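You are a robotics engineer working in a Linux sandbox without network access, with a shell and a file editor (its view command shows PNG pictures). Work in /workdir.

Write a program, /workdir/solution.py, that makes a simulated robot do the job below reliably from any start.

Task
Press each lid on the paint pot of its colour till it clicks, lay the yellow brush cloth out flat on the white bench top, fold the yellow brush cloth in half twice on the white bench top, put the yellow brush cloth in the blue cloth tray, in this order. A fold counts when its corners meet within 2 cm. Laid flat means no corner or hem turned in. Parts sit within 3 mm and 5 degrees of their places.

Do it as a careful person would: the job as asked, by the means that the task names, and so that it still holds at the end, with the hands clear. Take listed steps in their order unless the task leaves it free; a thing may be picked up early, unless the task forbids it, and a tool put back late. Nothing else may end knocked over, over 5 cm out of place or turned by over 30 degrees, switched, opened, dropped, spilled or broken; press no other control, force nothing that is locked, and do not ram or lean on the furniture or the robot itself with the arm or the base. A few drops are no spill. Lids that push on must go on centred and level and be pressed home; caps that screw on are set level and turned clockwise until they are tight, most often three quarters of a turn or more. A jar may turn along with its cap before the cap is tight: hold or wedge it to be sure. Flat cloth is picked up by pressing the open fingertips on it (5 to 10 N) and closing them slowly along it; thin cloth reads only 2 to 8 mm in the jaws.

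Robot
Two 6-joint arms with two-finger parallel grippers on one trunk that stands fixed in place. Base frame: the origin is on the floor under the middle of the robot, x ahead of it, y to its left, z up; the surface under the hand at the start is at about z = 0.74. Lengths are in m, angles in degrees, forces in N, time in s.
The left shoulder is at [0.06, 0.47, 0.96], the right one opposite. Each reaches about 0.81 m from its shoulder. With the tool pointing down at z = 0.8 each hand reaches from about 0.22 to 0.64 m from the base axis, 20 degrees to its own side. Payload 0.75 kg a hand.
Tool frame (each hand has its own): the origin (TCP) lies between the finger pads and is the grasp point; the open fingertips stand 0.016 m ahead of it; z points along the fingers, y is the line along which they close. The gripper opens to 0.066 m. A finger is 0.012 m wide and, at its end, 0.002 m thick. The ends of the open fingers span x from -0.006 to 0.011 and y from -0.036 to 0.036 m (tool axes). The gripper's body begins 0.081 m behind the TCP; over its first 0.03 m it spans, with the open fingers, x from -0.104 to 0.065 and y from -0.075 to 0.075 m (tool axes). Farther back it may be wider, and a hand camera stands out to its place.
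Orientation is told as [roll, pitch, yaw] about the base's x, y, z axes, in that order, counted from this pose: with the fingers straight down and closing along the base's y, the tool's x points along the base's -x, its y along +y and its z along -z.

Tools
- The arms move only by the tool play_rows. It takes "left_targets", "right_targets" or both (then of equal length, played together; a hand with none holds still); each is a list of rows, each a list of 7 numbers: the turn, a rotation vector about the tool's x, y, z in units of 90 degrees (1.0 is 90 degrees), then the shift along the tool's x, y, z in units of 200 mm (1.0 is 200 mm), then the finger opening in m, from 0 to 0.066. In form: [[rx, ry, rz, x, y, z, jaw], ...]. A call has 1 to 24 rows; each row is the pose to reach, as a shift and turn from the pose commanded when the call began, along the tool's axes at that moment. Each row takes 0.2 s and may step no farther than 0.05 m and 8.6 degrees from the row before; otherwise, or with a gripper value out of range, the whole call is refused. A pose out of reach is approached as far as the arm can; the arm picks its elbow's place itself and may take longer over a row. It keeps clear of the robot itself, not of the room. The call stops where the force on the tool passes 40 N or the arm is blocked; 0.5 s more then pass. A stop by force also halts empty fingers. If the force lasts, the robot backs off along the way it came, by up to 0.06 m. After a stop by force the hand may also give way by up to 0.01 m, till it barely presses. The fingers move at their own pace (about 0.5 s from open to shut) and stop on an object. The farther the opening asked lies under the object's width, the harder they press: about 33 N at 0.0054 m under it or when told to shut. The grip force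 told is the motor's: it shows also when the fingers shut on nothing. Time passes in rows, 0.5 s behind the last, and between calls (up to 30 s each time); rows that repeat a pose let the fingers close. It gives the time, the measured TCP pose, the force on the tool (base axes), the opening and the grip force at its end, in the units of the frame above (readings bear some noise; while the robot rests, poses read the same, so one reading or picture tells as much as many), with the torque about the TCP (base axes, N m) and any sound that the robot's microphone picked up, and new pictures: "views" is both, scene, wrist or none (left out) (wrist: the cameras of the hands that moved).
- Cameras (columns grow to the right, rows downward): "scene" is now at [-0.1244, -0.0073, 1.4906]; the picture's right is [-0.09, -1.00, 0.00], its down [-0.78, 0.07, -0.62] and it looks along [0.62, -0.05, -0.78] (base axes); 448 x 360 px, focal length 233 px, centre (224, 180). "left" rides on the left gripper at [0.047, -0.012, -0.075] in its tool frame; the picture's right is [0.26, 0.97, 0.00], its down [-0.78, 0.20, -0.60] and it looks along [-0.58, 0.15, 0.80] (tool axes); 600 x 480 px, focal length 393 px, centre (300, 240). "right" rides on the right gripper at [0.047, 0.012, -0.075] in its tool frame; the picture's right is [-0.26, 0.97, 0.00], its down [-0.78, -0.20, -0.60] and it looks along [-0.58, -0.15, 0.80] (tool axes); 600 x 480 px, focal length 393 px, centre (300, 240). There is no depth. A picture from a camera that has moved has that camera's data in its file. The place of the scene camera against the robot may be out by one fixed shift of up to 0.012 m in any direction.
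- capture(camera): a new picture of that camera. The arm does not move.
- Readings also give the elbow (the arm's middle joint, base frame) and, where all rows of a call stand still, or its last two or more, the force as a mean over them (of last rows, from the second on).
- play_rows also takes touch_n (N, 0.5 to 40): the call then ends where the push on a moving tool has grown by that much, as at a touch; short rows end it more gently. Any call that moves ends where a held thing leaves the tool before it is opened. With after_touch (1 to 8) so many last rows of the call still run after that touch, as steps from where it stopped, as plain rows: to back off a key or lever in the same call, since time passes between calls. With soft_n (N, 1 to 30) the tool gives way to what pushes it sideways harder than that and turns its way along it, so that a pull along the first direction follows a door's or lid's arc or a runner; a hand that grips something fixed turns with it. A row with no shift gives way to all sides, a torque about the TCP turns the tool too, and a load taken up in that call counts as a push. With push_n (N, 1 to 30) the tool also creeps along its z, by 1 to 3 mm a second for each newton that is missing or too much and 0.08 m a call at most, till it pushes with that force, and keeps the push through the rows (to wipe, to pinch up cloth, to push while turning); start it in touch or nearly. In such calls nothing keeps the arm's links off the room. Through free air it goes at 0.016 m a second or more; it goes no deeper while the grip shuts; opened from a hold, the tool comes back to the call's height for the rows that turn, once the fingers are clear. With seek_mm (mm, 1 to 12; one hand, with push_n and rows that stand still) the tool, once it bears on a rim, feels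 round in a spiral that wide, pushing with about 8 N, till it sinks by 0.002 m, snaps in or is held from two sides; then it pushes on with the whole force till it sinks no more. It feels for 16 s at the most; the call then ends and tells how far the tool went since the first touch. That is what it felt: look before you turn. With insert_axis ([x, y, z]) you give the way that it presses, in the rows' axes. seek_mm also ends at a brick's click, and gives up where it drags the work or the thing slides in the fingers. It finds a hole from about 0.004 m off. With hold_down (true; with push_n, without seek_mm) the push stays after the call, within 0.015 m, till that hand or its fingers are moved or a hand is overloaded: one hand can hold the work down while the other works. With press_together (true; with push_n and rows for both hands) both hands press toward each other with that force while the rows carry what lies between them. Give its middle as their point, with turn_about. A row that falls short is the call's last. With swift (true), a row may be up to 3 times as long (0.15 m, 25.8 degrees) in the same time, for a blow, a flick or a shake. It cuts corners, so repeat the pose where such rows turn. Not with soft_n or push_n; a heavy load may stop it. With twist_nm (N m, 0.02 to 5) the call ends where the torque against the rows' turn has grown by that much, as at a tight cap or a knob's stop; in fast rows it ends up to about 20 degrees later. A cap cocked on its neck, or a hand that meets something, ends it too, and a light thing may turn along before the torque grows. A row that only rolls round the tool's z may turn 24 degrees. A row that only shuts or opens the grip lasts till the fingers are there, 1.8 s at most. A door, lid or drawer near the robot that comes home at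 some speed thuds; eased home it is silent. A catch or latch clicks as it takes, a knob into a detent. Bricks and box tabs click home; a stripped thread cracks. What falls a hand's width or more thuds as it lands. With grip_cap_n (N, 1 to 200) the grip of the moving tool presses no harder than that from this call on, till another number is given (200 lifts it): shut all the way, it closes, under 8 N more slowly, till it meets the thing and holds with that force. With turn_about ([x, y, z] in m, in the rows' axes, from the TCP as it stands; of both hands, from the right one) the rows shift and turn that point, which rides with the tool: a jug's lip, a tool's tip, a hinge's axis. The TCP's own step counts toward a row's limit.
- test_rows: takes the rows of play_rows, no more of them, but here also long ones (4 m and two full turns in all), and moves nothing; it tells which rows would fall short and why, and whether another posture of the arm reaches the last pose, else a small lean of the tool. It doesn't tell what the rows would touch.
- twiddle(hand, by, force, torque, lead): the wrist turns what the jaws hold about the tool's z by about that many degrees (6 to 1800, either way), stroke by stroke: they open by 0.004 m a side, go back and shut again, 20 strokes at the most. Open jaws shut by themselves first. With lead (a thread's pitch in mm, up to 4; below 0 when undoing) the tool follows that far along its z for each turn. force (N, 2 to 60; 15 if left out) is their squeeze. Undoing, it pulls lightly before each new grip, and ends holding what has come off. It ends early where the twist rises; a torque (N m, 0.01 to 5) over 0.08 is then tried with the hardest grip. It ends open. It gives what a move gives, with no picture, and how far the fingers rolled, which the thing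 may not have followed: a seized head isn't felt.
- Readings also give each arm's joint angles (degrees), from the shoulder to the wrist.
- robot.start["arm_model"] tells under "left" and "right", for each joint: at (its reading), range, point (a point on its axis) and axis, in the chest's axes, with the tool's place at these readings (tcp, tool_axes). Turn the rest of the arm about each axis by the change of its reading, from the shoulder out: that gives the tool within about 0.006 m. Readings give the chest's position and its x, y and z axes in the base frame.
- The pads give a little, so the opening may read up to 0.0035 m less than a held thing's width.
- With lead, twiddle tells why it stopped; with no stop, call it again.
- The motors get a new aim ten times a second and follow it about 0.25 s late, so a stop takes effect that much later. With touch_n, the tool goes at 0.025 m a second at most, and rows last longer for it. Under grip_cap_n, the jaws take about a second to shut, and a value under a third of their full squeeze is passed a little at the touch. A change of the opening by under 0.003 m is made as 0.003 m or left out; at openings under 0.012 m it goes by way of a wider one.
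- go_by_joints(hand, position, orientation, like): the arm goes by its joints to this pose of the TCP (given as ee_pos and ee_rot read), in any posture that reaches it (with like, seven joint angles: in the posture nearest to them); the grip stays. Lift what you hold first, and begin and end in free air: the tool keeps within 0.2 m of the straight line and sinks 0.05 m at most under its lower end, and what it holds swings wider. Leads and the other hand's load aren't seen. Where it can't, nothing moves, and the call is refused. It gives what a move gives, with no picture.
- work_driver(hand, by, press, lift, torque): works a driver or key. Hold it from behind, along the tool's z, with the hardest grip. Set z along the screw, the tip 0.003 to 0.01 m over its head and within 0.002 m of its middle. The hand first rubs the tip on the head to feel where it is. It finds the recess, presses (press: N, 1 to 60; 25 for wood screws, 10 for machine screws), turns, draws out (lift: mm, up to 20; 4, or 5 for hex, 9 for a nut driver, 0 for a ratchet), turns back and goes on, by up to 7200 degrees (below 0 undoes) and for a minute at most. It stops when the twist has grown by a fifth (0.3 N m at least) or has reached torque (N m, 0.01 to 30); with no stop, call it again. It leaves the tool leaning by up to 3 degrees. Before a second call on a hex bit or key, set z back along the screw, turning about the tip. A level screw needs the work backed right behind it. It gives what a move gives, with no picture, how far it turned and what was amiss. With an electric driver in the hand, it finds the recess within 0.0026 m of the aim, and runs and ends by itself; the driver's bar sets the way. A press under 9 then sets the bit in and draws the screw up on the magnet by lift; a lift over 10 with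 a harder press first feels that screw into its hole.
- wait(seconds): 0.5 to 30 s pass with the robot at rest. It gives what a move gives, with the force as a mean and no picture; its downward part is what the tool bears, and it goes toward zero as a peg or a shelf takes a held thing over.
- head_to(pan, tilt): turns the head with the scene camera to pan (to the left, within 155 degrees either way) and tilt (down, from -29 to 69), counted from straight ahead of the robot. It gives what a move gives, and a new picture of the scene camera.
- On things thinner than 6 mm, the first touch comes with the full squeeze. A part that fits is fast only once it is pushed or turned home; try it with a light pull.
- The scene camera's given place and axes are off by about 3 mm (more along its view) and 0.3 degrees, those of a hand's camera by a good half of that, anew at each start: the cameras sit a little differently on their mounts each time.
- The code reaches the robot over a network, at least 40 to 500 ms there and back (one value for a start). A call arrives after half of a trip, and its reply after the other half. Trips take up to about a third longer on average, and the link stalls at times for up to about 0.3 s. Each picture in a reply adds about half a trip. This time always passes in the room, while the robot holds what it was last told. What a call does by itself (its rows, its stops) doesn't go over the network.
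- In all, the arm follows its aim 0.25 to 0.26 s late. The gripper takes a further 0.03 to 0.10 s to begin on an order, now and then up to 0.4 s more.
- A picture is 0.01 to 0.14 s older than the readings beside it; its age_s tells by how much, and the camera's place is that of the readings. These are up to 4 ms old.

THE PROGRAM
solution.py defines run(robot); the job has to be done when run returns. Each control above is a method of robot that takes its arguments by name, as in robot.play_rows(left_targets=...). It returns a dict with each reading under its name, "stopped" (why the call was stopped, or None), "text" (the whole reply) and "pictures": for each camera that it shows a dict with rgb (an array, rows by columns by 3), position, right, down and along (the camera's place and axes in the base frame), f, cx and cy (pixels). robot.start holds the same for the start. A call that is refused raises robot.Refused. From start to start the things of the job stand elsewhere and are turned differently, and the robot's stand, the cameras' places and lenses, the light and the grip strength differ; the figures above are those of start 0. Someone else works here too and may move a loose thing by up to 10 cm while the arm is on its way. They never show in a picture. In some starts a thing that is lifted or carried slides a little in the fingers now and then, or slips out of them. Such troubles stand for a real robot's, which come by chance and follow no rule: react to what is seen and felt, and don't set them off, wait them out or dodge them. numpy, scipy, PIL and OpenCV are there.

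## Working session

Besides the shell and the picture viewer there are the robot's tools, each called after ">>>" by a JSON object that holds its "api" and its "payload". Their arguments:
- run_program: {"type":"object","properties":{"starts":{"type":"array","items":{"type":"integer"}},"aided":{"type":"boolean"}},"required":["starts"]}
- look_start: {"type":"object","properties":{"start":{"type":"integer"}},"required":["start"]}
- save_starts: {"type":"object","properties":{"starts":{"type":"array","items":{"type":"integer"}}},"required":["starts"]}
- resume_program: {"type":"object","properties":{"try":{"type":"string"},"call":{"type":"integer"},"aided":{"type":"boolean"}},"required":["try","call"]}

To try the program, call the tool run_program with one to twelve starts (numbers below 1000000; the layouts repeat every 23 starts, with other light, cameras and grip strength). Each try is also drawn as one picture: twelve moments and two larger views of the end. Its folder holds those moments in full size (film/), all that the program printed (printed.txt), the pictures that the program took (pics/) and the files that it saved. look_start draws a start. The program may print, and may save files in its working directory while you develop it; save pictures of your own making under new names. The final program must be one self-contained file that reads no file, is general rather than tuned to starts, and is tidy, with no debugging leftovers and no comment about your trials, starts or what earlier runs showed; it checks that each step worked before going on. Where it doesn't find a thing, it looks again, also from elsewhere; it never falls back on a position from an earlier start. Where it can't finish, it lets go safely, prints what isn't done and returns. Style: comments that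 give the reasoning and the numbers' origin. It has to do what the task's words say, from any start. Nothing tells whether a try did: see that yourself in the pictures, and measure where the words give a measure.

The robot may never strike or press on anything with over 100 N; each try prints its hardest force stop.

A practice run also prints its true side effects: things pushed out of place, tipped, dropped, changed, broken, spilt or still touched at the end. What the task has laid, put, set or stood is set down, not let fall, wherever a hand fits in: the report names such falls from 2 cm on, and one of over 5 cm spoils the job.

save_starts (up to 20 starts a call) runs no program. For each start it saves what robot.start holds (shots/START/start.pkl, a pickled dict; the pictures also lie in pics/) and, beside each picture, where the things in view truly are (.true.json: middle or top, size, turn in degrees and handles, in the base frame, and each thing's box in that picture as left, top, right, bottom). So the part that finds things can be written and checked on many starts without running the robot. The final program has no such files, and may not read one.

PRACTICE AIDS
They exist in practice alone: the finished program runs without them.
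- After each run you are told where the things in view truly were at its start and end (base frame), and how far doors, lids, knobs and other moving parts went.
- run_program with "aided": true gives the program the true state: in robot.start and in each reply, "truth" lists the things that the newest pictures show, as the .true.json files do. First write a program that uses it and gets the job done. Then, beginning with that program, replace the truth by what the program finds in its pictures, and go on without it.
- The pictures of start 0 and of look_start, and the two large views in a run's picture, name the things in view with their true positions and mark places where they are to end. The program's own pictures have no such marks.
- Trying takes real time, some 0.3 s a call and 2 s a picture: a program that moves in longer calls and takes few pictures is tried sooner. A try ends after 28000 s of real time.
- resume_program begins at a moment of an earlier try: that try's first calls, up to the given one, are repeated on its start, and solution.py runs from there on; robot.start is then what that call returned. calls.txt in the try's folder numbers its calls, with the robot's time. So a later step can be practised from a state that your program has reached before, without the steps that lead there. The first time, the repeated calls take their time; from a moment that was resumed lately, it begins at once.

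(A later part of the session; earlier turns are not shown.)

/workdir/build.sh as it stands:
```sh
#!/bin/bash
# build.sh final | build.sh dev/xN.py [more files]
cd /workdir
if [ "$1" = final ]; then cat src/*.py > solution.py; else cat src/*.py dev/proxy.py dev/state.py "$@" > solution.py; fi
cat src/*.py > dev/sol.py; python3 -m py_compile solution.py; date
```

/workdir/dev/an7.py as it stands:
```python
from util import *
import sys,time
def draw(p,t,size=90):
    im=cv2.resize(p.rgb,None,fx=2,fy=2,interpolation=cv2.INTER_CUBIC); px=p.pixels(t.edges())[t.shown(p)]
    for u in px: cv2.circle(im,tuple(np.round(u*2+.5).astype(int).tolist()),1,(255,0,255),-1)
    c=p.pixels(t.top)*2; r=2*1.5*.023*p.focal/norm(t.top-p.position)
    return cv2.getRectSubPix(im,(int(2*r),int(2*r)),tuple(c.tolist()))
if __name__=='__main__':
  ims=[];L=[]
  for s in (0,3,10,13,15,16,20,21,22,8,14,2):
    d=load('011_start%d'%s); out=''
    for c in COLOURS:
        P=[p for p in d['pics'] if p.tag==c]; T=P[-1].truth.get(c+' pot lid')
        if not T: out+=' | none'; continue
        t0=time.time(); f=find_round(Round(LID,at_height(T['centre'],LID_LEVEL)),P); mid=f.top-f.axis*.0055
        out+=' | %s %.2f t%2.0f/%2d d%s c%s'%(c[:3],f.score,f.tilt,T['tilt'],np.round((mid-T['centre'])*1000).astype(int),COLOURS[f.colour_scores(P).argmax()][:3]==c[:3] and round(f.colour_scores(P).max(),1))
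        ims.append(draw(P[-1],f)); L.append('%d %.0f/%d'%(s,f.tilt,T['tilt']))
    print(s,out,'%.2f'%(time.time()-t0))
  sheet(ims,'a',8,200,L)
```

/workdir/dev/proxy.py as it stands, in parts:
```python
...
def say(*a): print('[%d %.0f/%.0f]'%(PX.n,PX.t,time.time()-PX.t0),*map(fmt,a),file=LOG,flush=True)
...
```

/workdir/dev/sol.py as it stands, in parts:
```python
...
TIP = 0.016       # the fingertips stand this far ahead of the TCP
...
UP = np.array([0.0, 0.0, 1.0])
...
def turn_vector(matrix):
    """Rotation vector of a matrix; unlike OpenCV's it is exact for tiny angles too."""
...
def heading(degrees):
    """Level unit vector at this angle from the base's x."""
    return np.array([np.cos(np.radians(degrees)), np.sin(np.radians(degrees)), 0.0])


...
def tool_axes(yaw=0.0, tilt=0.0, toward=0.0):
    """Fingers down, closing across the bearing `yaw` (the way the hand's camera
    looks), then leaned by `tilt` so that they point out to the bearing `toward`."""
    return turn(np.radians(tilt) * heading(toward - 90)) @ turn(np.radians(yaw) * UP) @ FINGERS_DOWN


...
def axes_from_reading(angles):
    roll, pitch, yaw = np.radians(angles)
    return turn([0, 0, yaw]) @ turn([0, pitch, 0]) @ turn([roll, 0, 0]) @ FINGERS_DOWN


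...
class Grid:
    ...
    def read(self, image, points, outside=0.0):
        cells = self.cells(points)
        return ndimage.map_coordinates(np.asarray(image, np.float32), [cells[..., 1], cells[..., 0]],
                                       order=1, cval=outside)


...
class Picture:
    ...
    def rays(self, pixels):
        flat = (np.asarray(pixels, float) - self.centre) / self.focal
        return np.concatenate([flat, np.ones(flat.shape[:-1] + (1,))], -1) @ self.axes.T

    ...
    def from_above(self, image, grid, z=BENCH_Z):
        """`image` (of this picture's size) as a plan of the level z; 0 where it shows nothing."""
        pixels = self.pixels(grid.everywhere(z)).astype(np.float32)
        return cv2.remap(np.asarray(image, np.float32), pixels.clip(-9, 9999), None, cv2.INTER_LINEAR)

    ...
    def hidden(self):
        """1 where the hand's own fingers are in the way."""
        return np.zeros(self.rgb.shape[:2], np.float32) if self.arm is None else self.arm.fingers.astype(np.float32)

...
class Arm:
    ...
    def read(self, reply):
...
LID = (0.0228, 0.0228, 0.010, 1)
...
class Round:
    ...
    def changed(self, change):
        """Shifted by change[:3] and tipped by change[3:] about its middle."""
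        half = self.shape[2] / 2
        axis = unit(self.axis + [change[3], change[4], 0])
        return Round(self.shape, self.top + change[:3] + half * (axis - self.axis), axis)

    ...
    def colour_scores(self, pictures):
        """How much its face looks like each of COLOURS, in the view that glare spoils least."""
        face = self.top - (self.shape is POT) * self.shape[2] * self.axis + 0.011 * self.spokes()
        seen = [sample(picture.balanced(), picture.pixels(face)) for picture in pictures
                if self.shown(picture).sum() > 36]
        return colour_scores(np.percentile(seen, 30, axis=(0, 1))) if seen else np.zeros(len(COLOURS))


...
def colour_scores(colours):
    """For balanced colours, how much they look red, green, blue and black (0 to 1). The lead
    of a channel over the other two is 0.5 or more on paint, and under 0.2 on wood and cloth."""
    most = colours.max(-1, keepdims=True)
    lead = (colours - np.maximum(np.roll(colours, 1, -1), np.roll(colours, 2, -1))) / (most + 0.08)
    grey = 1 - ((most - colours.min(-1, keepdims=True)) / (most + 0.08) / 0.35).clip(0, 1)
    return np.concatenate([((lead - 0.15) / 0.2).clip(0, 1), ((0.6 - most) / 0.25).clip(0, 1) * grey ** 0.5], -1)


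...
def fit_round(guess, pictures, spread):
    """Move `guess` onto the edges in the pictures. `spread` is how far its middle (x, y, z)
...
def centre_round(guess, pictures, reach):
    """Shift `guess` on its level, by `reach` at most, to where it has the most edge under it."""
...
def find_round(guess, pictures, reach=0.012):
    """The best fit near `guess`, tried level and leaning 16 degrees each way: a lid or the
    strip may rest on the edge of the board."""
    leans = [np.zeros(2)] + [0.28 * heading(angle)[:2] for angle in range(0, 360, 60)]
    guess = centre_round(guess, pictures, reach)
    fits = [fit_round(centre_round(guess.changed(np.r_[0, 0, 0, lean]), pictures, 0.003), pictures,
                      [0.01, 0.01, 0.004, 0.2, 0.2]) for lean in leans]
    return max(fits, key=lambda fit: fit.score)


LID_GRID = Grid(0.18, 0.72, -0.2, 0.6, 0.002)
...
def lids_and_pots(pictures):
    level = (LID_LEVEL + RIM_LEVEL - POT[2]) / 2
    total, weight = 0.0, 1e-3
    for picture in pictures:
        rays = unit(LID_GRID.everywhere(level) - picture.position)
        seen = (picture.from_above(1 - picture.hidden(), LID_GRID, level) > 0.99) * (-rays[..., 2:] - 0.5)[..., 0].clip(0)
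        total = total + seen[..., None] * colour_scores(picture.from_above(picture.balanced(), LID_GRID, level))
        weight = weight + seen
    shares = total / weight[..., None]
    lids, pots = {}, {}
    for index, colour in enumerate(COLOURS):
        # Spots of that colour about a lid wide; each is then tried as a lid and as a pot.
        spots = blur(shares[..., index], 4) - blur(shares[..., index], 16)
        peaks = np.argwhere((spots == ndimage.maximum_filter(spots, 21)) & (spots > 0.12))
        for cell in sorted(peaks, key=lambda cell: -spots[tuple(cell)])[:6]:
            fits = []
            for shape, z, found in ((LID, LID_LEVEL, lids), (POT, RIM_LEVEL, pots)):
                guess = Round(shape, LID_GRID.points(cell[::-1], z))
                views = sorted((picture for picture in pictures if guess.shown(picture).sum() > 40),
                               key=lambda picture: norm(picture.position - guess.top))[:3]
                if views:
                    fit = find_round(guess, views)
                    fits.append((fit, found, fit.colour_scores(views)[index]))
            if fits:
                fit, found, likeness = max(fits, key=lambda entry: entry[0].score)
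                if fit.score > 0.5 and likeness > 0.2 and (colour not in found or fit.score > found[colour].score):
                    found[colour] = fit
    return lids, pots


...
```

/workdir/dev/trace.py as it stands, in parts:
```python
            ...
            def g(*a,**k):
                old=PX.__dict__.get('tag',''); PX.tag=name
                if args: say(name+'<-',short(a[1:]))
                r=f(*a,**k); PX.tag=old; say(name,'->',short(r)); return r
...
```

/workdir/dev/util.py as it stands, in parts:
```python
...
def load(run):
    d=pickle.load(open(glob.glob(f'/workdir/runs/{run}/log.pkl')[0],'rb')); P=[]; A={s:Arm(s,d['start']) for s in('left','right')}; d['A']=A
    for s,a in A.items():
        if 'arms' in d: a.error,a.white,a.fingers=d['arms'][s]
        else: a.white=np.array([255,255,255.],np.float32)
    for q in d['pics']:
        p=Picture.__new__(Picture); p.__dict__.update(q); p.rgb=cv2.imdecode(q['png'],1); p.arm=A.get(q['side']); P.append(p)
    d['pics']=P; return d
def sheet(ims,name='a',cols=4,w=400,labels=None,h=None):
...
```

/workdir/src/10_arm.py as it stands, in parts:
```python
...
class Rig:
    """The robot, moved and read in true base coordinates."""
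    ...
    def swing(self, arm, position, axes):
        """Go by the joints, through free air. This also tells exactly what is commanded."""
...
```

>>> {"api": "run_program", "payload": {"starts": [0,3,15,22,8,2], "aided": true}}

```text
start 0: the program ran to its end; ended at 474 s after 280 calls; force stops 0; side effects: none; picture: runs/012_start0/film.png
truly, at the start (base frame, m): paint pot strip middle [0.441, 0.382, 0.765], turned -73.0 degrees; blue pot lid middle [0.354, 0.2, 0.754], turned 95.0 degrees; green pot lid middle [0.365, 0.109, 0.754], turned -119.0 degrees; red pot lid middle [0.316, 0.373, 0.751], turned 53.0 degrees; black pot lid middle [0.347, 0.267, 0.754], turned 95.0 degrees; yellow brush cloth middle [0.495, -0.048, 0.763], its own corners [[0.417, -0.129, 0.741], [0.49, -0.067, 0.741], [0.587, 0.026, 0.747], [0.415, -0.086, 0.757]], 22% lying open; white bench top top [0.6, -0.23, 0.74], turned -90.0 degrees; cloth tray top [0.457, -0.447, 0.744], turned -116.0 degrees; paint pot board middle [0.395, 0.238, 0.744], turned -85.0 degrees
truly, at the end (base frame, m): paint pot strip middle [0.44, 0.384, 0.765], turned -73.0 degrees; blue pot lid middle [0.414, 0.471, 0.774], turned 94.0 degrees; green pot lid middle [0.432, 0.414, 0.778], turned -114.0 degrees; red pot lid middle [0.449, 0.356, 0.782], turned 55.0 degrees; black pot lid middle [0.347, 0.267, 0.754], turned 95.0 degrees; yellow brush cloth middle [0.495, -0.048, 0.763], its own corners [[0.417, -0.129, 0.741], [0.49, -0.067, 0.741], [0.587, 0.026, 0.747], [0.415, -0.086, 0.757]], 22% lying open; white bench top top [0.6, -0.23, 0.74], turned -90.0 degrees; cloth tray top [0.457, -0.447, 0.744], turned -116.0 degrees; paint pot board middle [0.395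, 0.238, 0.744], turned -85.0 degrees; blue cloth tray middle [0.457, -0.447, 0.752], turned -116.0 degrees
Traceback (most recent call last):
  File "solution.py", line 1098, in run
    try: main(PX)
         ~~~~^^^^
  File "solution.py", line 1141, in main
    rig=Rig(robot); calibrate(rig); say('calibrated'); close_pots(rig); print('LIDS DONE')
                                                       ~~~~~~~~~~^^^^^
  File "solution.py", line 1046, in close_pots
    raise GiveUp(f"the {colour} lid isn't on its pot")
<run_path>.GiveUp: the black lid isn't on its pot

start 3: the program ran to its end; ended at 373 s after 202 calls; force stops 0; side effects: none; picture: runs/012_start3/film.png
truly, at the start (base frame, m): paint pot strip middle [0.442, 0.117, 0.766], turned 79.0 degrees; blue pot lid middle [0.438, 0.325, 0.754], turned 88.0 degrees; green pot lid middle [0.288, 0.325, 0.753], turned -149.0 degrees; red pot lid middle [0.376, 0.337, 0.754], turned 80.0 degrees; black pot lid middle [0.332, 0.167, 0.754], turned -113.0 degrees; yellow brush cloth middle [0.498, -0.055, 0.763], its own corners [[0.432, -0.148, 0.742], [0.515, -0.068, 0.741], [0.564, 0.033, 0.741], [0.442, -0.074, 0.781]], 24% lying open; white bench top top [0.6, -0.23, 0.74], turned -90.0 degrees; cloth tray top [0.431, -0.383, 0.744], turned -103.0 degrees; paint pot board middle [0.37, 0.21, 0.744], turned -95.0 degrees; blue cloth tray middle [0.431, -0.383, 0.752], turned -103.0 degrees
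truly, at the end (base frame, m): paint pot strip middle [0.439, 0.119, 0.766], turned 80.0 degrees; blue pot lid middle [0.423, 0.03, 0.781], turned 89.0 degrees; green pot lid middle [0.434, 0.089, 0.781], turned -152.0 degrees; red pot lid middle [0.444, 0.148, 0.781], turned 112.0 degrees; black pot lid middle [0.455, 0.207, 0.781], turned -112.0 degrees; yellow brush cloth middle [0.498, -0.055, 0.763], its own corners [[0.432, -0.148, 0.742], [0.515, -0.068, 0.741], [0.563, 0.033, 0.741], [0.442, -0.074, 0.78]], 24% lying open; white bench top top [0.6, -0.23, 0.74], turned -90.0 degrees; cloth tray top [0.431, -0.383, 0.744], turned -103.0 degrees; blue cloth tray middle [0.431, -0.383, 0.752], turned -103.0 degrees; paint pot board middle [0.369, 0.21, 0.744], turned -95.0 degrees
LIDS DONE

start 15: the program ran to its end; ended at 492 s after 331 calls; force stops 0; side effects: none; picture: runs/012_start15/film.png
truly, at the start (base frame, m): paint pot strip middle [0.457, 0.332, 0.764], turned 96.0 degrees; blue pot lid middle [0.271, 0.199, 0.753], turned -78.0 degrees; green pot lid middle [0.344, 0.152, 0.754], turned 94.0 degrees; red pot lid middle [0.329, 0.351, 0.754], turned 130.0 degrees; black pot lid middle [0.316, 0.268, 0.754], turned 91.0 degrees; yellow brush cloth middle [0.457, -0.088, 0.762], its own corners [[0.377, -0.17, 0.745], [0.474, -0.104, 0.741], [0.532, -0.009, 0.741], [0.395, -0.103, 0.761]], 24% lying open; white bench top top [0.6, -0.23, 0.74], turned -90.0 degrees; cloth tray top [0.428, -0.404, 0.744], turned -100.0 degrees; paint pot board middle [0.362, 0.235, 0.744], turned -89.0 degrees
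truly, at the end (base frame, m): paint pot strip middle [0.464, 0.332, 0.762], turned 92.0 degrees; blue pot lid middle [0.271, 0.198, 0.753], turned -78.0 degrees; green pot lid middle [0.468, 0.302, 0.776], turned 93.0 degrees; red pot lid middle [0.466, 0.362, 0.776], turned 127.0 degrees; black pot lid middle [0.316, 0.268, 0.754], turned 91.0 degrees; yellow brush cloth middle [0.457, -0.088, 0.762], its own corners [[0.377, -0.17, 0.745], [0.474, -0.104, 0.741], [0.532, -0.009, 0.741], [0.395, -0.103, 0.761]], 24% lying open; white bench top top [0.6, -0.23, 0.74], turned -90.0 degrees; cloth tray top [0.428, -0.404, 0.744], turned -100.0 degrees; paint pot board middle [0.361, 0.235, 0.744], turned -89.0 degrees; blue cloth tray middle [0.428, -0.404, 0.752], turned -100.0 degrees
Traceback (most recent call last):
  File "solution.py", line 1098, in run
    try: main(PX)
         ~~~~^^^^
  File "solution.py", line 1141, in main
    rig=Rig(robot); calibrate(rig); say('calibrated'); close_pots(rig); print('LIDS DONE')
                                                       ~~~~~~~~~~^^^^^
  File "solution.py", line 1046, in close_pots
    raise GiveUp(f"the {colour} lid isn't on its pot")
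<run_path>.GiveUp: the blue lid isn't on its pot

start 22: the program ran to its end; ended at 584 s after 362 calls; force stops 0; side effects: none; picture: runs/012_start22/film.png
truly, at the start (base frame, m): paint pot strip middle [0.456, 0.234, 0.764], turned -81.0 degrees; blue pot lid middle [0.317, 0.209, 0.754], turned 94.0 degrees; green pot lid middle [0.361, 0.108, 0.752], turned -127.0 degrees; red pot lid middle [0.307, 0.344, 0.754], turned 94.0 degrees; black pot lid middle [0.278, 0.14, 0.753], turned -110.0 degrees; yellow brush cloth middle [0.457, -0.088, 0.762], its own corners [[0.377, -0.17, 0.745], [0.474, -0.104, 0.741], [0.532, -0.009, 0.741], [0.395, -0.103, 0.761]], 24% lying open; white bench top top [0.6, -0.23, 0.74], turned -90.0 degrees; cloth tray top [0.421, -0.439, 0.744], turned -93.0 degrees; paint pot board middle [0.359, 0.246, 0.744], turned -86.0 degrees
truly, at the end (base frame, m): paint pot strip middle [0.459, 0.235, 0.763], turned -82.0 degrees; blue pot lid middle [0.449, 0.324, 0.779], turned 93.0 degrees; green pot lid middle [0.458, 0.265, 0.778], turned -122.0 degrees; red pot lid middle [0.467, 0.206, 0.777], turned 94.0 degrees; black pot lid middle [0.277, 0.14, 0.753], turned -110.0 degrees; yellow brush cloth middle [0.457, -0.088, 0.762], its own corners [[0.377, -0.17, 0.745], [0.474, -0.104, 0.741], [0.532, -0.009, 0.741], [0.395, -0.103, 0.761]], 24% lying open; white bench top top [0.6, -0.23, 0.74], turned -90.0 degrees; cloth tray top [0.421, -0.439, 0.744], turned -93.0 degrees; blue cloth tray middle [0.421, -0.439, 0.752], turned -93.0 degrees; paint pot board middle [0.359, 0.246, 0.744], turned -86.0 degrees
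Traceback (most recent call last):
  File "solution.py", line 1098, in run
    try: main(PX)
         ~~~~^^^^
  File "solution.py", line 1141, in main
    rig=Rig(robot); calibrate(rig); say('calibrated'); close_pots(rig); print('LIDS DONE')
                                                       ~~~~~~~~~~^^^^^
  File "solution.py", line 1046, in close_pots
    raise GiveUp(f"the {colour} lid isn't on its pot")
<run_path>.GiveUp: the black lid isn't on its pot

start 8: the program ran to its end; ended at 376 s after 246 calls; force stops 0; side effects: none; picture: runs/012_start8/film.png
truly, at the start (base frame, m): paint pot strip middle [0.419, 0.283, 0.766], turned -83.0 degrees; blue pot lid middle [0.315, 0.208, 0.754], turned 86.0 degrees; green pot lid middle [0.353, 0.107, 0.754], turned 141.0 degrees; red pot lid middle [0.302, 0.369, 0.753], turned 109.0 degrees; black pot lid middle [0.319, 0.275, 0.754], turned 86.0 degrees; yellow brush cloth middle [0.486, -0.096, 0.758], its own corners [[0.411, -0.188, 0.741], [0.487, -0.12, 0.741], [0.569, -0.064, 0.741], [0.398, -0.122, 0.747]], 28% lying open; white bench top top [0.6, -0.23, 0.74], turned -90.0 degrees; cloth tray top [0.435, -0.346, 0.744], turned -75.0 degrees; paint pot board middle [0.362, 0.239, 0.744], turned -94.0 degrees; blue cloth tray middle [0.435, -0.346, 0.752], turned -75.0 degrees
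truly, at the end (base frame, m): paint pot strip middle [0.419, 0.283, 0.766], turned -83.0 degrees; blue pot lid middle [0.315, 0.208, 0.754], turned 86.0 degrees; green pot lid middle [0.353, 0.107, 0.754], turned 141.0 degrees; red pot lid middle [0.423, 0.254, 0.781], turned 107.0 degrees; black pot lid middle [0.319, 0.275, 0.754], turned 86.0 degrees; yellow brush cloth middle [0.486, -0.096, 0.758], its own corners [[0.411, -0.188, 0.741], [0.487, -0.12, 0.741], [0.569, -0.064, 0.741], [0.398, -0.122, 0.747]], 28% lying open; white bench top top [0.6, -0.23, 0.74], turned -90.0 degrees; cloth tray top [0.435, -0.346, 0.744], turned -75.0 degrees; paint pot board middle [0.362, 0.239, 0.744], turned -94.0 degrees; blue cloth tray middle [0.435, -0.346, 0.752], turned -75.0 degrees
Traceback (most recent call last):
  File "solution.py", line 1098, in run
    try: main(PX)
         ~~~~^^^^
  File "solution.py", line 1141, in main
    rig=Rig(robot); calibrate(rig); say('calibrated'); close_pots(rig); print('LIDS DONE')
                                                       ~~~~~~~~~~^^^^^
  File "solution.py", line 1046, in close_pots
    raise GiveUp(f"the {colour} lid isn't on its pot")
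<run_path>.GiveUp: the green lid isn't on its pot

start 2: the program ran to its end; ended at 462 s after 278 calls; force stops 0; side effects: none; picture: runs/012_start2/film.png
truly, at the start (base frame, m): paint pot strip middle [0.428, 0.344, 0.766], turned -94.0 degrees; blue pot lid middle [0.278, 0.209, 0.754], turned 9.0 degrees; green pot lid middle [0.33, 0.284, 0.754], turned 89.0 degrees; red pot lid middle [0.317, 0.375, 0.753], turned -51.0 degrees; black pot lid middle [0.385, 0.122, 0.754], turned 164.0 degrees; yellow brush cloth middle [0.47, -0.113, 0.763], its own corners [[0.386, -0.194, 0.742], [0.472, -0.141, 0.741], [0.557, -0.053, 0.741], [0.376, -0.109, 0.75]], 23% lying open; white bench top top [0.6, -0.23, 0.74], turned -90.0 degrees; cloth tray top [0.418, -0.507, 0.744], turned -78.0 degrees; paint pot board middle [0.361, 0.234, 0.744], turned -96.0 degrees
truly, at the end (base frame, m): paint pot strip middle [0.427, 0.346, 0.766], turned -93.0 degrees; blue pot lid middle [0.432, 0.436, 0.781], turned 4.0 degrees; green pot lid middle [0.429, 0.376, 0.781], turned 90.0 degrees; red pot lid middle [0.425, 0.316, 0.781], turned -56.0 degrees; black pot lid middle [0.385, 0.122, 0.754], turned 165.0 degrees; yellow brush cloth middle [0.47, -0.113, 0.763], its own corners [[0.386, -0.194, 0.742], [0.472, -0.141, 0.741], [0.557, -0.053, 0.741], [0.376, -0.109, 0.75]], 23% lying open; white bench top top [0.6, -0.23, 0.74], turned -90.0 degrees; cloth tray top [0.418, -0.507, 0.744], turned -78.0 degrees; paint pot board middle [0.361, 0.234, 0.744], turned -96.0 degrees; blue cloth tray middle [0.418, -0.507, 0.752], turned -78.0 degrees
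Traceback (most recent call last):
  File "solution.py", line 1098, in run
    try: main(PX)
         ~~~~^^^^
  File "solution.py", line 1141, in main
    rig=Rig(robot); calibrate(rig); say('calibrated'); close_pots(rig); print('LIDS DONE')
                                                       ~~~~~~~~~~^^^^^
  File "solution.py", line 1046, in close_pots
    raise GiveUp(f"the {colour} lid isn't on its pot")
<run_path>.GiveUp: the black lid isn't on its pot
```

```bash
cd /workdir; cat > dev/lg <<'EOF'
#!/bin/bash
# lg run [regex] [width]
sed -e 's/ \+/ /g' -e 's/\[ /[/g' /workdir/runs/$1/log.txt | grep -E "${2:-.}" | cut -c1-${3:-170}
EOF
chmod +x dev/lg; dev/lg 012_start3 . 420 | head -24;  for s in 0 15 22 8 2; do echo == $s; dev/lg 012_start$s 'survey' 900| head -2 | sed -e 's/top [^]]*\]//g'; dev/lg 012_start$s 'None|False|letgo|stopped' | head -12; done
```

```text
[52 62/123] calibrated
[70 108/170] survey -> ({red:<lid top [0.3729 0.3366 0.7594] tilt 1 s0.80> green:<lid top [0.2833 0.325 0.7576] tilt 18 s0.75> blue:<lid top [0.435 0.3249 0.7592] tilt 1 s0.80> black:<lid top [0.3281 0.1672 0.7591] tilt 2 s0.84>} {red:<pot top [0.4436 0.1451 0.7826] tilt 4 s0.71> green:<pot top [0.4325 0.0872 0.7826] tilt 3 s0.76> blue:<pot top [0.4207 0.0283 0.7835] tilt 3 s0.75> black:<pot top [0.455 0.2047 0.7827]
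[70 108/170] placing_hold -> (-110.3 [[1. 0. 0.] [0. 1. 0.] [0. 0. 1.]])
[74 123/178] measure_lid -> <lid top [0.373 0.3366 0.7594] tilt 1 s0.76>
[83 140/189] pick_lid -> True
[87 146/196] lid_in_hand -> ([0.0009 -0.001 -0.0075] [0.0031 -0.0236 -0.9997])
[89 149/200] lid_in_hand -> ([0.0008 -0.0006 -0.0079] [-0.0256 0.0106 -0.9996])
[94 158/211] letgo miss [0.3828 -0.9257 3.9385] F [-3.6 2.7 0.6]
[95 161/213] set_lid -> <pot top [0.4433 0.1454 0.7821] tilt 0 s0.82>
[97 163/216] lid_on_pot -> <lid top [0.444 0.1462 0.7867] tilt 0 s0.76>
[103 177/227] >> heard: snap
[104 180/231] press_lid -> None
[104 180/231] close_pot -> (True None)
[104 180/231] placing_hold -> (-105.8 [[1. 0. 0.] [0. 1. 0.] [0. 0. 1.]])
[108 189/239] measure_lid -> <lid top [0.2835 0.3249 0.7574] tilt 18 s0.70>
[117 206/252] pick_lid -> True
[121 213/259] lid_in_hand -> ([0.0005 -0.0005 -0.0064] [0.0343 0.0211 -0.9992])
[123 216/263] lid_in_hand -> ([0.001 -0.001 -0.0058] [0.0644 -0.0132 -0.9978])
[128 224/272] letgo miss [0.1467 1.1654 1.2983] F [-2.7 3.7 0.5]
[129 227/274] set_lid -> <pot top [0.4322 0.0862 0.782 ] tilt 0 s0.80>
[131 230/276] lid_on_pot -> <lid top [0.4323 0.0877 0.7874] tilt 0 s0.77>
[137 244/286] >> heard: snap
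[138 247/288] press_lid -> None
[138 247/288] close_pot -> (True None)
== 0
[70 108/169] survey -> ({red:<lid  tilt 16 s0.68> green:<lid  tilt 1 s0.66> blue:<lid  tilt 1 s0.75> black:<lid  tilt 2 s0.74>} {red:<pot  tilt 3 s0.55> green:<pot  tilt 4 s0.59> blue:<pot  tilt 5 s0.56>})
[190 338/349] survey -> ({} {})
[92 154/209] letgo miss [1.6908 -1.5762 4.6238] F [-1.1 -1.1 6.3]
[101 175/226] press_lid -> None
[101 175/226] close_pot -> (True None)
[124 217/260] letgo miss [0.3663 -0.2017 3.011 ] F [-1. 0.2 5.4]
[132 236/275] press_lid -> None
[132 236/275] close_pot -> (True None)
[155 278/306] letgo miss [1.4352 1.0494 4.8651] F [-0.9 -0.1 10.8]
[163 297/319] press_lid -> None
[171 316/331] press_lid -> None
[171 316/331] close_pot -> (True None)
== 15
[70 97/153] survey -> ({red:<lid  tilt 1 s0.81> green:<lid  tilt 0 s0.83> blue:<lid  tilt 19 s0.80> black:<lid  tilt 2 s0.86>} {red:<pot  tilt 19 s0.83> green:<pot  tilt 18 s0.80> blue:<pot  tilt 18 s0.80> black:<pot  tilt 19 s0.84>})
[166 255/282] survey -> ({blue:<lid  tilt 19 s0.80> black:<lid  tilt 2 s0.85>} {blue:<pot  tilt 14 s0.80> black:<pot  tilt 15 s0.79>})
[94 140/188] letgo miss [-0.9016 1.1057 0.2365] F [-2.4 1. -0.6]
[101 157/203] press_lid -> None
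[101 157/203] close_pot -> (True None)
[125 195/234] letgo miss [-0.7315 1.3048 0.0342] F [-1.4 0.3 -0.2]
[134 215/248] press_lid -> None
[134 215/248] close_pot -> (True None)
[146 232/262] letgo miss [-7.9797 -0.5335 24.3919] F [-0.78 1.27 0.9 ]
[147 235/263] pick_lid -> False
[147 235/263] close_pot -> (False None)
[179 280/296] letgo miss [-5.7715 -1.6266 24.9708] F [-0.86 0.96 0.98]
[180 282/297] pick_lid -> False
[180 282/297] close_pot -> (False None)
== 22
[70 101/169] survey -> ({red:<lid  tilt 2 s0.77> green:<lid  tilt 19 s0.72> blue:<lid  tilt 2 s0.80> black:<lid  tilt 21 s0.76>} {red:<pot  tilt 16 s0.69> green:<pot  tilt 16 s0.71> blue:<pot  tilt 15 s0.76> black:<pot  tilt 16 s0.70>})
[197 324/351] survey -> ({black:<lid  tilt 21 s0.77>} {black:<pot  tilt 15 s0.68>})
[94 147/210] letgo miss [-0.4968 1.4428 0.2023] F [-1.2 0.8 -0.6]
[102 166/224] press_lid -> None
[102 166/224] close_pot -> (True None)
[126 205/258] letgo miss [1.4481 -0.4289 3.7747] F [2.9 -0.1 4.2]
[136 226/278] press_lid -> None
[136 226/278] close_pot -> (True None)
[156 259/306] letgo miss [-1.0502 1.1336 0.5535] F [-1.7 0.9 0.2]
[165 279/319] press_lid -> None
[165 279/319] close_pot -> (True None)
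[177 299/331] letgo miss [-12.0856 2.3417 31.3181] F [0.24 -0.76 -0.39]
[178 302/333] pick_lid -> False
[178 302/333] close_pot -> (False None)
== 8
[70 100/169] survey -> ({red:<lid  tilt 20 s0.79> green:<lid  tilt 22 s0.80> blue:<lid  tilt 1 s0.87> black:<lid  tilt 2 s0.84>} {red:<pot  tilt 3 s0.75> green:<pot  tilt 1 s0.76> blue:<pot  tilt 2 s0.78> black:<pot  tilt 4 s0.76>})
[126 195/244] survey -> ({green:<lid  tilt 22 s0.79> blue:<lid  tilt 1 s0.86> black:<lid  tilt 1 s0.83>} {green:<pot  tilt 2 s0.76> blue:<pot  tilt 2 s0.78>})
[93 144/205] letgo miss [1.3705 -0.1138 3.7153] F [-0.2 0.2 6.7]
[103 166/221] press_lid -> None
[103 166/221] close_pot -> (True None)
[107 174/226] measure_lid -> None
[107 174/226] close_pot -> (False None)
[131 210/254] measure_lid -> None
[131 210/254] close_pot -> (False None)
[155 244/280] measure_lid -> None
[155 244/280] close_pot -> (False None)
[179 283/310] measure_lid -> None
[179 283/310] close_pot -> (False None)
[203 320/336] measure_lid -> None
== 2
[70 107/167] survey -> ({red:<lid  tilt 21 s0.80> green:<lid  tilt 0 s0.87> blue:<lid  tilt 0 s0.81>} {red:<pot  tilt 1 s0.77> green:<pot  tilt 1 s0.79> blue:<pot  tilt 2 s0.80> black:<pot  tilt 1 s0.78>})
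[188 329/338] survey -> ({} {})
[94 155/205] letgo miss [-0.9458 0.2359 1.9979] F [-3. 1.4 -0.3]
[102 174/220] press_lid -> None
[102 174/220] close_pot -> (True None)
[124 212/251] letgo miss [-0.6485 1.785 -0.7096] F [-0.7 0.4 -0.9]
[133 233/267] press_lid -> None
[133 233/267] close_pot -> (True None)
[155 273/298] letgo miss [-1.6108 0.569 -1.1362] F [-1.8 0.1 -0.7]
[162 290/309] press_lid -> None
[169 307/320] press_lid -> None
[169 307/320] close_pot -> (True None)
```

```bash
cd /workdir/dev; cat > an10.py <<'EOF'
from an7 import *
d=load('012_start15')
for i in range(138,147):
    n,kw,r=d['calls'][i]
    if n!='capture': print(i+1,n,r['left_ee_pos'],r['left_ee_rot'],r['left_joint angles'],r['left_elbow'],r['stopped'],[l for l in r['text'].split('\n') if not l.startswith(('left','right','t:','chest','head'))])
print(np.degrees(d['A']['left'].limits).T, [np.degrees(d['states'][k]['left'][0]).round(0) for k in (142,143,144,145)])
ims=[p.rgb for p in d['pics'] if 138<p.n<148]
d=load('012_start8'); ims+=[p.rgb for p in d['pics'] if 103<p.n<108]
d=load('012_start0'); ims+=[p.rgb for p in d['pics'] if 52<p.n<71]; d=load('012_start2'); ims+=[p.rgb for p in d['pics'] if 52<p.n<71]
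sheet(ims,'a',6,266)
EOF
python3 an10.py; ./lg 012_start0 '^\[1(5[5-9]|6|70)' ;  ./lg 012_start2 '^\[1(5[5-9]|6)'
```

```text
139 play_rows [0.2579, 0.2051, 0.798] [18.1, 4.6, -95.3] [63.8, 15.0, 0.0, 130.4, -33.7, 33.4, -4.1] [0.1199, 0.349, 1.2342] None []
141 play_rows [0.2622, 0.205, 0.7898] [18.1, 4.5, -95.2] [63.1, 16.8, 0.0, 130.0, -34.9, 32.0, -3.2] [0.1251, 0.3419, 1.2301] None []
142 play_rows [0.263, 0.2047, 0.7889] [18.1, 4.5, -95.3] [63.0, 17.0, 0.0, 130.0, -35.1, 31.9, -3.1] [0.126, 0.3411, 1.23] None []
143 play_rows [0.2631, 0.2046, 0.789] [18.1, 4.5, -95.2] [63.0, 17.0, 0.0, 129.9, -35.1, 31.9, -3.1] [0.126, 0.3411, 1.23] None []
144 play_rows [0.2632, 0.2045, 0.789] [18.1, 4.5, -95.2] [63.0, 17.0, 0.0, 129.9, -35.1, 31.9, -3.1] [0.1259, 0.3409, 1.229] None []
145 play_rows [0.2633, 0.2044, 0.7891] [18.1, 4.5, -95.2] [63.0, 17.0, 0.0, 129.9, -35.1, 31.9, -3.1] [0.1259, 0.3409, 1.229] None []
146 play_rows [0.2638, 0.204, 0.789] [18.2, 4.4, -95.0] [63.0, 17.0, 0.0, 129.9, -35.2, 31.8, -2.8] [0.1259, 0.3409, 1.229] None []
147 play_rows [0.2581, 0.2031, 0.8075] [18.3, 4.3, -94.8] [64.0, 13.6, 0.0, 129.9, -32.4, 35.0, -5.0] [0.1159, 0.3551, 1.238] None []
[[-175. -104.    2. -175. -105. -175.]
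 [ 175.   70.  178.  175.  126.  175.]] [array([ 62.,  19., 130., -38.,  30.,  -1.]), array([ 62.,  19., 130., -38.,  30.,  -1.]), array([ 62.,  19., 130., -38.,  30.,  -1.]), array([ 62.,  22., 129., -40.,  28.,   2.])]
[155 278/306] letgo miss [1.4352 1.0494 4.8651] F [-0.9 -0.1 10.8]
[156 281/308] set_lid -> <pot top [0.418 0.4683 0.7741] tilt 4 s0.79>
[158 284/310] lid_on_pot -> <lid top [0.4219 0.4663 0.7811] tilt 12 s0.60>
[163 297/319] press_lid -> None
[165 300/321] lid_on_pot -> <lid top [0.4212 0.4693 0.7817] tilt 11 s0.68>
[170 313/329] >> heard: snap
[155 273/298] letgo miss [-1.6108 0.569 -1.1362] F [-1.8 0.1 -0.7]
[156 276/300] set_lid -> <pot top [0.4453 0.4322 0.7821] tilt 0 s0.86>
[158 278/302] lid_on_pot -> <lid top [0.4434 0.43 0.789 ] tilt 12 s0.76>
[162 290/309] press_lid -> None
[164 292/311] lid_on_pot -> <lid top [0.445 0.4326 0.7868] tilt 1 s0.79>
[168 304/318] >> heard: snap
[169 307/320] press_lid -> None
[169 307/320] close_pot -> (True None)
```

View /workdir/dev/a.png

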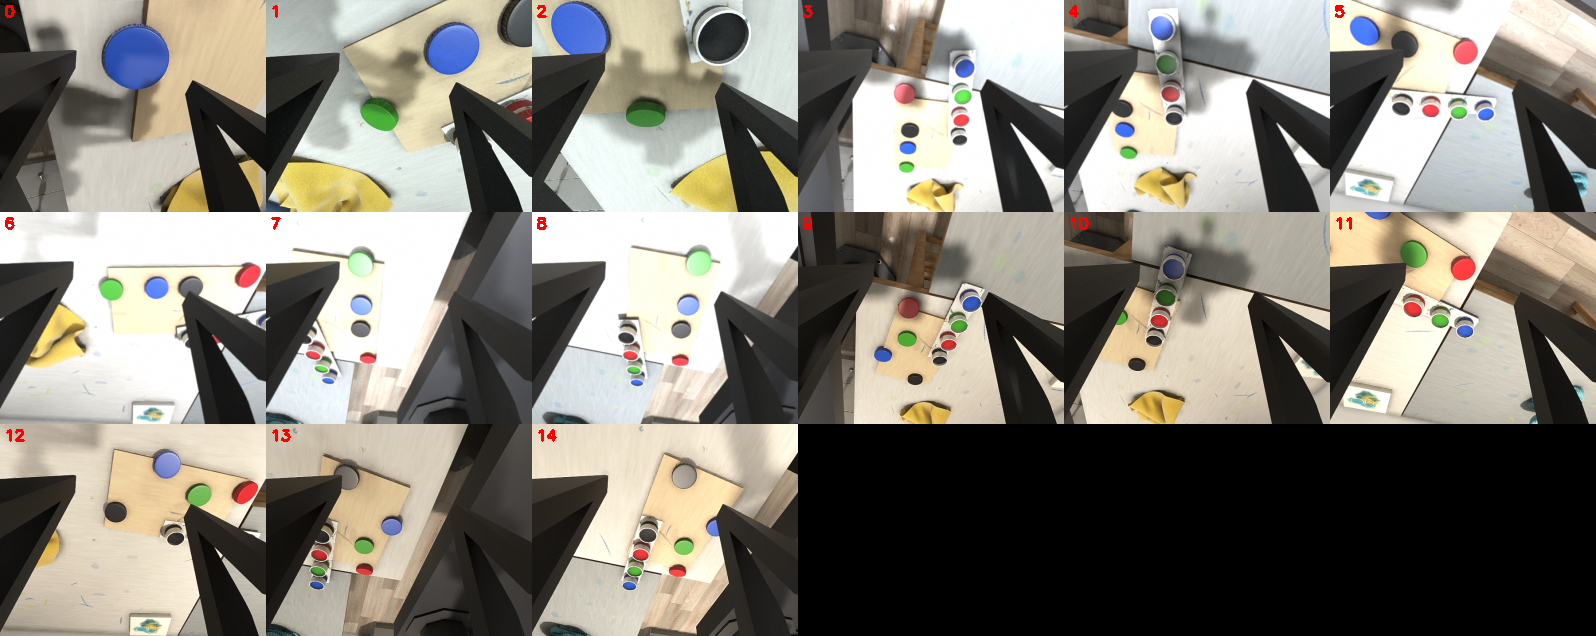

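```bash
cd /workdir; python3 - <<'EOF'
import sys; sys.path.insert(0,'dev')
from util import *
d=load('012_start22')
for i in range(168,178):
    n,kw,r=d['calls'][i]
    if n!='capture': print(i+1,n,r['left_ee_pos'],r['left_ee_rot'],r['left_joint angles'],r['left_force'])
EOF
cat > dev/x10.py <<'EOF'
def test(rig,a,p,R):
    o,F=a.command; tcp=np.array(p)-TIP*R[:,2]
    r=rig.robot.test_rows(left_targets=[[*(turn_vector(F.T@R)/(np.pi/2)).tolist(),*(F.T@(tcp-o)/.2).tolist(),.06]])
    return r
def main(robot):
    rig=Rig(robot); a=rig.left; rig.swing(rig.right,[.32,-.42,1.02],tool_axes())
    R=axes_from_reading([18.1,4.5,-95.2]); rig.swing(a,[.265,.204,.86],R)
    r=test(rig,a,[.268,.204,.75],R); say(r.keys(), r['text'])
    for x in (.23,.26,.29,.32):
      for y in (.2,0):
        for tilt in (0,20,-20):
            r=test(rig,a,[x,y,.745],tool_axes(-90,tilt,0)); say(x,y,tilt,r['text'][:260])
EOF
./build.sh dev/x10.py
```

```text
170 play_rows [0.2487, 0.1324, 0.8147] [19.5, -1.2, -86.7] [70.2, 19.3, 0.0, 118.0, -29.6, 39.7, 6.2] [0.2, -0.5, 2.0]
172 play_rows [0.2491, 0.1325, 0.8119] [19.7, -1.1, -86.6] [70.2, 19.7, 0.0, 118.1, -30.2, 39.4, 6.8] [0.5, 0.9, 2.1]
173 play_rows [0.2476, 0.1346, 0.8095] [19.5, -0.9, -86.2] [70.3, 20.0, 0.0, 118.3, -30.1, 39.3, 7.2] [0.1, -0.4, -0.9]
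174 play_rows [0.2477, 0.1353, 0.8073] [19.6, -0.6, -86.3] [70.3, 20.3, 0.0, 118.3, -30.3, 39.3, 7.4] [0.7, -0.9, -1.0]
175 play_rows [0.2477, 0.1349, 0.8074] [19.5, -0.7, -86.3] [70.3, 20.3, 0.0, 118.3, -30.3, 39.2, 7.4] [0.7, -0.8, -1.5]
176 play_rows [0.2509, 0.1347, 0.7953] [19.6, -0.6, -86.7] [69.8, 22.2, 0.0, 118.3, -31.6, 37.3, 8.3] [0.6, -0.3, -1.2]
177 play_rows [0.2508, 0.1348, 0.7953] [19.6, -0.6, -86.7] [69.8, 22.2, 0.0, 118.4, -31.7, 37.4, 8.3] [-0.2, -1.3, -1.1]
178 play_rows [0.2443, 0.1349, 0.8127] [19.6, -0.6, -86.5] [70.8, 19.4, 0.0, 118.4, -29.8, 40.1, 7.0] [0.0, 0.2, -0.9]
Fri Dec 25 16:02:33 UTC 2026
```

>>> {"api": "run_program", "payload": {"starts": [15], "aided": true}}

```text
start 15: the program ran to its end; ended at 7 s after 27 calls; force stops 0; side effects: none; picture: runs/013_start15/film.png
truly, at the start (base frame, m): paint pot strip middle [0.457, 0.332, 0.764], turned 96.0 degrees; blue pot lid middle [0.271, 0.199, 0.753], turned -78.0 degrees; green pot lid middle [0.344, 0.152, 0.754], turned 94.0 degrees; red pot lid middle [0.329, 0.351, 0.754], turned 130.0 degrees; black pot lid middle [0.316, 0.268, 0.754], turned 91.0 degrees; yellow brush cloth middle [0.457, -0.088, 0.762], its own corners [[0.377, -0.17, 0.745], [0.474, -0.104, 0.741], [0.532, -0.009, 0.741], [0.395, -0.103, 0.761]], 24% lying open; white bench top top [0.6, -0.23, 0.74], turned -90.0 degrees; cloth tray top [0.428, -0.404, 0.744], turned -100.0 degrees; paint pot board middle [0.362, 0.235, 0.744], turned -89.0 degrees
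truly, at the end (base frame, m): paint pot strip middle [0.457, 0.332, 0.764], turned 96.0 degrees; blue pot lid middle [0.271, 0.199, 0.753], turned -78.0 degrees; green pot lid middle [0.344, 0.152, 0.754], turned 94.0 degrees; red pot lid middle [0.329, 0.351, 0.754], turned 130.0 degrees; black pot lid middle [0.316, 0.268, 0.754], turned 91.0 degrees; yellow brush cloth middle [0.457, -0.088, 0.762], its own corners [[0.377, -0.17, 0.745], [0.474, -0.104, 0.741], [0.532, -0.009, 0.741], [0.395, -0.103, 0.761]], 24% lying open; white bench top top [0.6, -0.23, 0.74], turned -90.0 degrees; cloth tray top [0.428, -0.404, 0.744], turned -100.0 degrees; paint pot board middle [0.362, 0.235, 0.744], turned -89.0 degrees; blue cloth tray middle [0.428, -0.404, 0.752], turned -100.0 degrees
```

```bash
cd /workdir; dev/lg 013_start15 . 300
```

```text
[3 4/2] dict_keys(['stopped', 'text', 'left hand would fall short', 'truth', 'pictures']) left hand would fall short: row 1 (row 1: the arm would meet the robot's body; short by 0.028 m and 0.0 degrees; no clear posture reaches the last pose from here; it does with the tool turned by [1.0, 15.0, 1.0
[4 4/2] 0.23 0.2 0 left hand would fall short: row 1 (row 1: the arm would meet the robot's body; short by 0.041 m and 6.0 degrees; no clear posture reaches the last pose from here; it does with the tool turned by [0.0, 15.0, 0.0] degrees about the base axes)
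[5 4/2] 0.23 0.2 20 left hand would fall short: row 1 (row 1: the arm would meet the robot's body; short by 0.065 m and 3.0 degrees; no clear posture reaches the last pose from here)
[6 4/2] 0.23 0.2 -20 every row is in reach
[7 4/3] 0.23 0 0 left hand would fall short: row 1 (row 1: the arm would meet the robot's body; short by 0.078 m and 7.0 degrees; no clear posture reaches the last pose from here; it does with the tool turned by [0.0, 15.0, 0.0] degrees about the base axes)
[8 4/3] 0.23 0 20 left hand would fall short: row 1 (row 1: the arm would meet the robot's body; short by 0.121 m and 4.0 degrees; no clear posture reaches the last pose from here)
[9 4/3] 0.23 0 -20 every row is in reach
[10 4/3] 0.26 0.2 0 every row is in reach
[11 4/3] 0.26 0.2 20 left hand would fall short: row 1 (row 1: the arm would meet the robot's body; short by 0.034 m and 2.0 degrees; no clear posture reaches the last pose from here; it does with the tool turned by [0.0, 30.0, 0.0] degrees about the base axes)
[12 4/3] 0.26 0.2 -20 every row is in reach
[13 4/3] 0.26 0 0 every row is in reach
[14 4/4] 0.26 0 20 left hand would fall short: row 1 (row 1: the arm would meet the robot's body; short by 0.066 m and 2.0 degrees; no clear posture reaches the last pose from here; it does with the tool turned by [0.0, 30.0, 0.0] degrees about the base axes)
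[15 4/4] 0.26 0 -20 every row is in reach
[16 4/4] 0.29 0.2 0 every row is in reach
[17 4/4] 0.29 0.2 20 every row is in reach
[18 4/4] 0.29 0.2 -20 every row is in reach
[19 4/4] 0.29 0 0 every row is in reach
[20 4/4] 0.29 0 20 every row is in reach
[21 4/4] 0.29 0 -20 every row is in reach
[22 4/5] 0.32 0.2 0 every row is in reach
[23 4/5] 0.32 0.2 20 every row is in reach
[24 4/5] 0.32 0.2 -20 every row is in reach
[25 4/5] 0.32 0 0 every row is in reach
[26 4/5] 0.32 0 20 every row is in reach
[27 4/5] 0.32 0 -20 every row is in reach
[27 4/5] end
```

```bash
cd /workdir; python3 - <<'EOF'
s=open('src/30_round.py').read()
s=s.replace('''    leans = [np.zeros(2)] + [0.28 * heading(angle)[:2] for angle in range(0, 360, 60)]
    guess = centre_round(guess, pictures, reach)
    fits = [fit_round(centre_round(guess.changed(np.r_[0, 0, 0, lean]), pictures, 0.003), pictures,
                      [0.01, 0.01, 0.004, 0.2, 0.2]) for lean in leans]
''','''    guess = centre_round(guess, pictures, reach)
    leans = [np.zeros(3)] + [UP + 0.3 * heading(angle) - guess.axis for angle in range(0, 360, 60)]
    fits = [fit_round(centre_round(guess.changed([0, 0, 0, *lean[:2]]), pictures, 0.003), pictures,
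                      [0.01, 0.01, 0.004, 0.2, 0.2]) for lean in leans + [UP - guess.axis] * int(guess.tilt > 5)]
''')
s=s.replace("tried level and leaning 16 degrees each way","tried also level and leaning 17 degrees each way")
s=s.replace("((0.6 - most) / 0.25).clip(0, 1)","((0.7 - most) / 0.35).clip(0, 1)")
s=s.replace('''        seen = (picture.from_above(1 - picture.hidden(), LID_GRID, level) > 0.99) * (-rays[..., 2:] - 0.5)[..., 0].clip(0)
''','''        seen = (picture.from_above(1 - picture.hidden(), LID_GRID, level) > 0.99) & (rays[..., 2] < -0.55)
''')
open('src/30_round.py','w').write(s)
EOF
./build.sh final; cd dev; cat > an11.py <<'EOF'
from an7 import *
import sol
_f=sol.find_round
def f(g,P,*a):
    r=_f(g,P,*a)
    if V: print('   ','lid' if g.shape is LID else 'pot',g.top[:2],r.top,'%.0f %.2f'%(r.tilt,r.score),r.colour_scores(P).round(1),[p.n for p in P])
    return r
sol.find_round=f
for s in sys.argv[1:]:
    V=s.endswith('v'); d=load(s.rstrip('v')); P=[p for p in d['pics'] if p.tag=='survey'][:6]; t0=time.time()
    l,p=lids_and_pots(P); print(s,[{c[:3]:round(v.score,2) for c,v in x.items()} for x in (l,p)],'%.1f'%(time.time()-t0))
EOF
python3 an11.py 012_start0v 012_start2 012_start3 012_start8 012_start15 012_start22 | sed 's/np.float[0-9]*//g'
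```

```text
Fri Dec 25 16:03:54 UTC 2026
    lid [0.32  0.364] [0.3194 0.374  0.7561] 16 0.68 [1. 0. 0. 0.] [61, 55, 64]
    pot [0.32  0.364] [0.3133 0.3686 0.7813] 15 0.25 [1. 0. 0. 0.] [61, 55, 64]
    lid [0.456 0.342] [0.4562 0.341  0.7561] 21 0.37 [1. 0. 0. 0.] [58, 61, 55]
    pot [0.456 0.342] [0.4535 0.354  0.784 ] 3 0.55 [1. 0. 0. 0.] [58, 61, 55]
    lid [0.368 0.116] [0.3705 0.1102 0.7589] 1 0.66 [0. 1. 0. 0.] [70, 67, 64]
    pot [0.368 0.116] [0.3721 0.1017 0.7794] 20 0.27 [0.  0.7 0.  0. ] [70, 67, 64]
    lid [0.44 0.42] [0.4404 0.4084 0.7611] 22 0.41 [0.  0.1 0.  0.3] [58, 55, 61]
    pot [0.44 0.42] [0.4362 0.4114 0.7798] 4 0.59 [0.  0.2 0.  0.3] [58, 55, 61]
    lid [0.42  0.472] [0.4211 0.4647 0.7626] 20 0.37 [0. 0. 1. 0.] [58, 55, 61]
    pot [0.42  0.472] [0.4186 0.4699 0.7795] 4 0.56 [0. 0. 1. 0.] [58, 55, 61]
    lid [0.358 0.204] [0.3587 0.2003 0.7586] 1 0.75 [0. 0. 1. 0.] [64, 61, 70]
    pot [0.358 0.204] [0.3431 0.2163 0.7827] 12 0.22 [0.  0.  0.9 0. ] [64, 61, 70]
    lid [0.352 0.27 ] [0.3525 0.2679 0.7589] 1 0.74 [0. 0. 0. 1.] [61, 64, 70]
    pot [0.352 0.27 ] [0.3544 0.2541 0.7773] 16 0.36 [0.  0.  0.  0.6] [61, 70, 67]
    lid [ 0.2   -0.004] [0.1888 0.0059 0.7573] 17 0.27 [0.  0.  0.  0.9] [67, 55]
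    pot [ 0.2   -0.004] [0.2025 0.0079 0.7789] 17 0.28 [0.  0.  0.  0.9] [67, 55]
    lid [0.204 0.036] [0.194  0.0247 0.7581] 19 0.28 [0. 0. 0. 1.] [67, 55]
    pot [0.204 0.036] [0.2036 0.0427 0.7826] 3 0.30 [0.  0.  0.  0.9] [67, 55]
    lid [0.18  0.456] [0.1957 0.4532 0.7579] 25 0.22 [0. 0. 0. 1.] [55, 67, 70]
    pot [0.18  0.456] [0.1663 0.4703 0.7805] 21 0.25 [0. 0. 0. 1.] [55, 67, 70]
    lid [0.476 0.28 ] [0.472  0.2809 0.7582] 12 0.42 [0. 0. 0. 1.] [70, 61, 58]
    pot [0.476 0.28 ] [0.4712 0.2893 0.7803] 1 0.43 [0. 0. 0. 1.] [70, 61, 58]
    lid [0.306 0.598] [0.2965 0.5928 0.7578] 15 0.20 [0.  0.  0.  0.4] [61, 70, 67]
    pot [0.306 0.598] [0.2903 0.6121 0.7811] 0 0.23 [0.  0.  0.  0.3] [61, 70, 67]
012_start0v [{'red': (0.68), 'gre': (0.66), 'blu': (0.75), 'bla': (0.74)}, {'red': (0.55), 'gre': (0.59), 'blu': (0.56)}] 5.0
012_start2 [{'red': (0.8), 'gre': (0.87), 'blu': (0.81), 'bla': (0.82)}, {'red': (0.77), 'gre': (0.79), 'blu': (0.8), 'bla': (0.78)}] 4.8
012_start3 [{'red': (0.8), 'gre': (0.75), 'blu': (0.8), 'bla': (0.85)}, {'red': (0.71), 'gre': (0.77), 'blu': (0.75), 'bla': (0.61)}] 4.9
012_start8 [{'red': (0.79), 'gre': (0.8), 'blu': (0.87), 'bla': (0.83)}, {'red': (0.75), 'gre': (0.79), 'blu': (0.78), 'bla': (0.64)}] 4.9
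012_start15 [{'red': (0.81), 'gre': (0.83), 'blu': (0.8), 'bla': (0.86)}, {'red': (0.83), 'gre': (0.8), 'blu': (0.81), 'bla': (0.84)}] 3.9
012_start22 [{'red': (0.77), 'gre': (0.72), 'blu': (0.81), 'bla': (0.76)}, {'red': (0.69), 'gre': (0.71), 'blu': (0.76), 'bla': (0.7)}] 4.1
```

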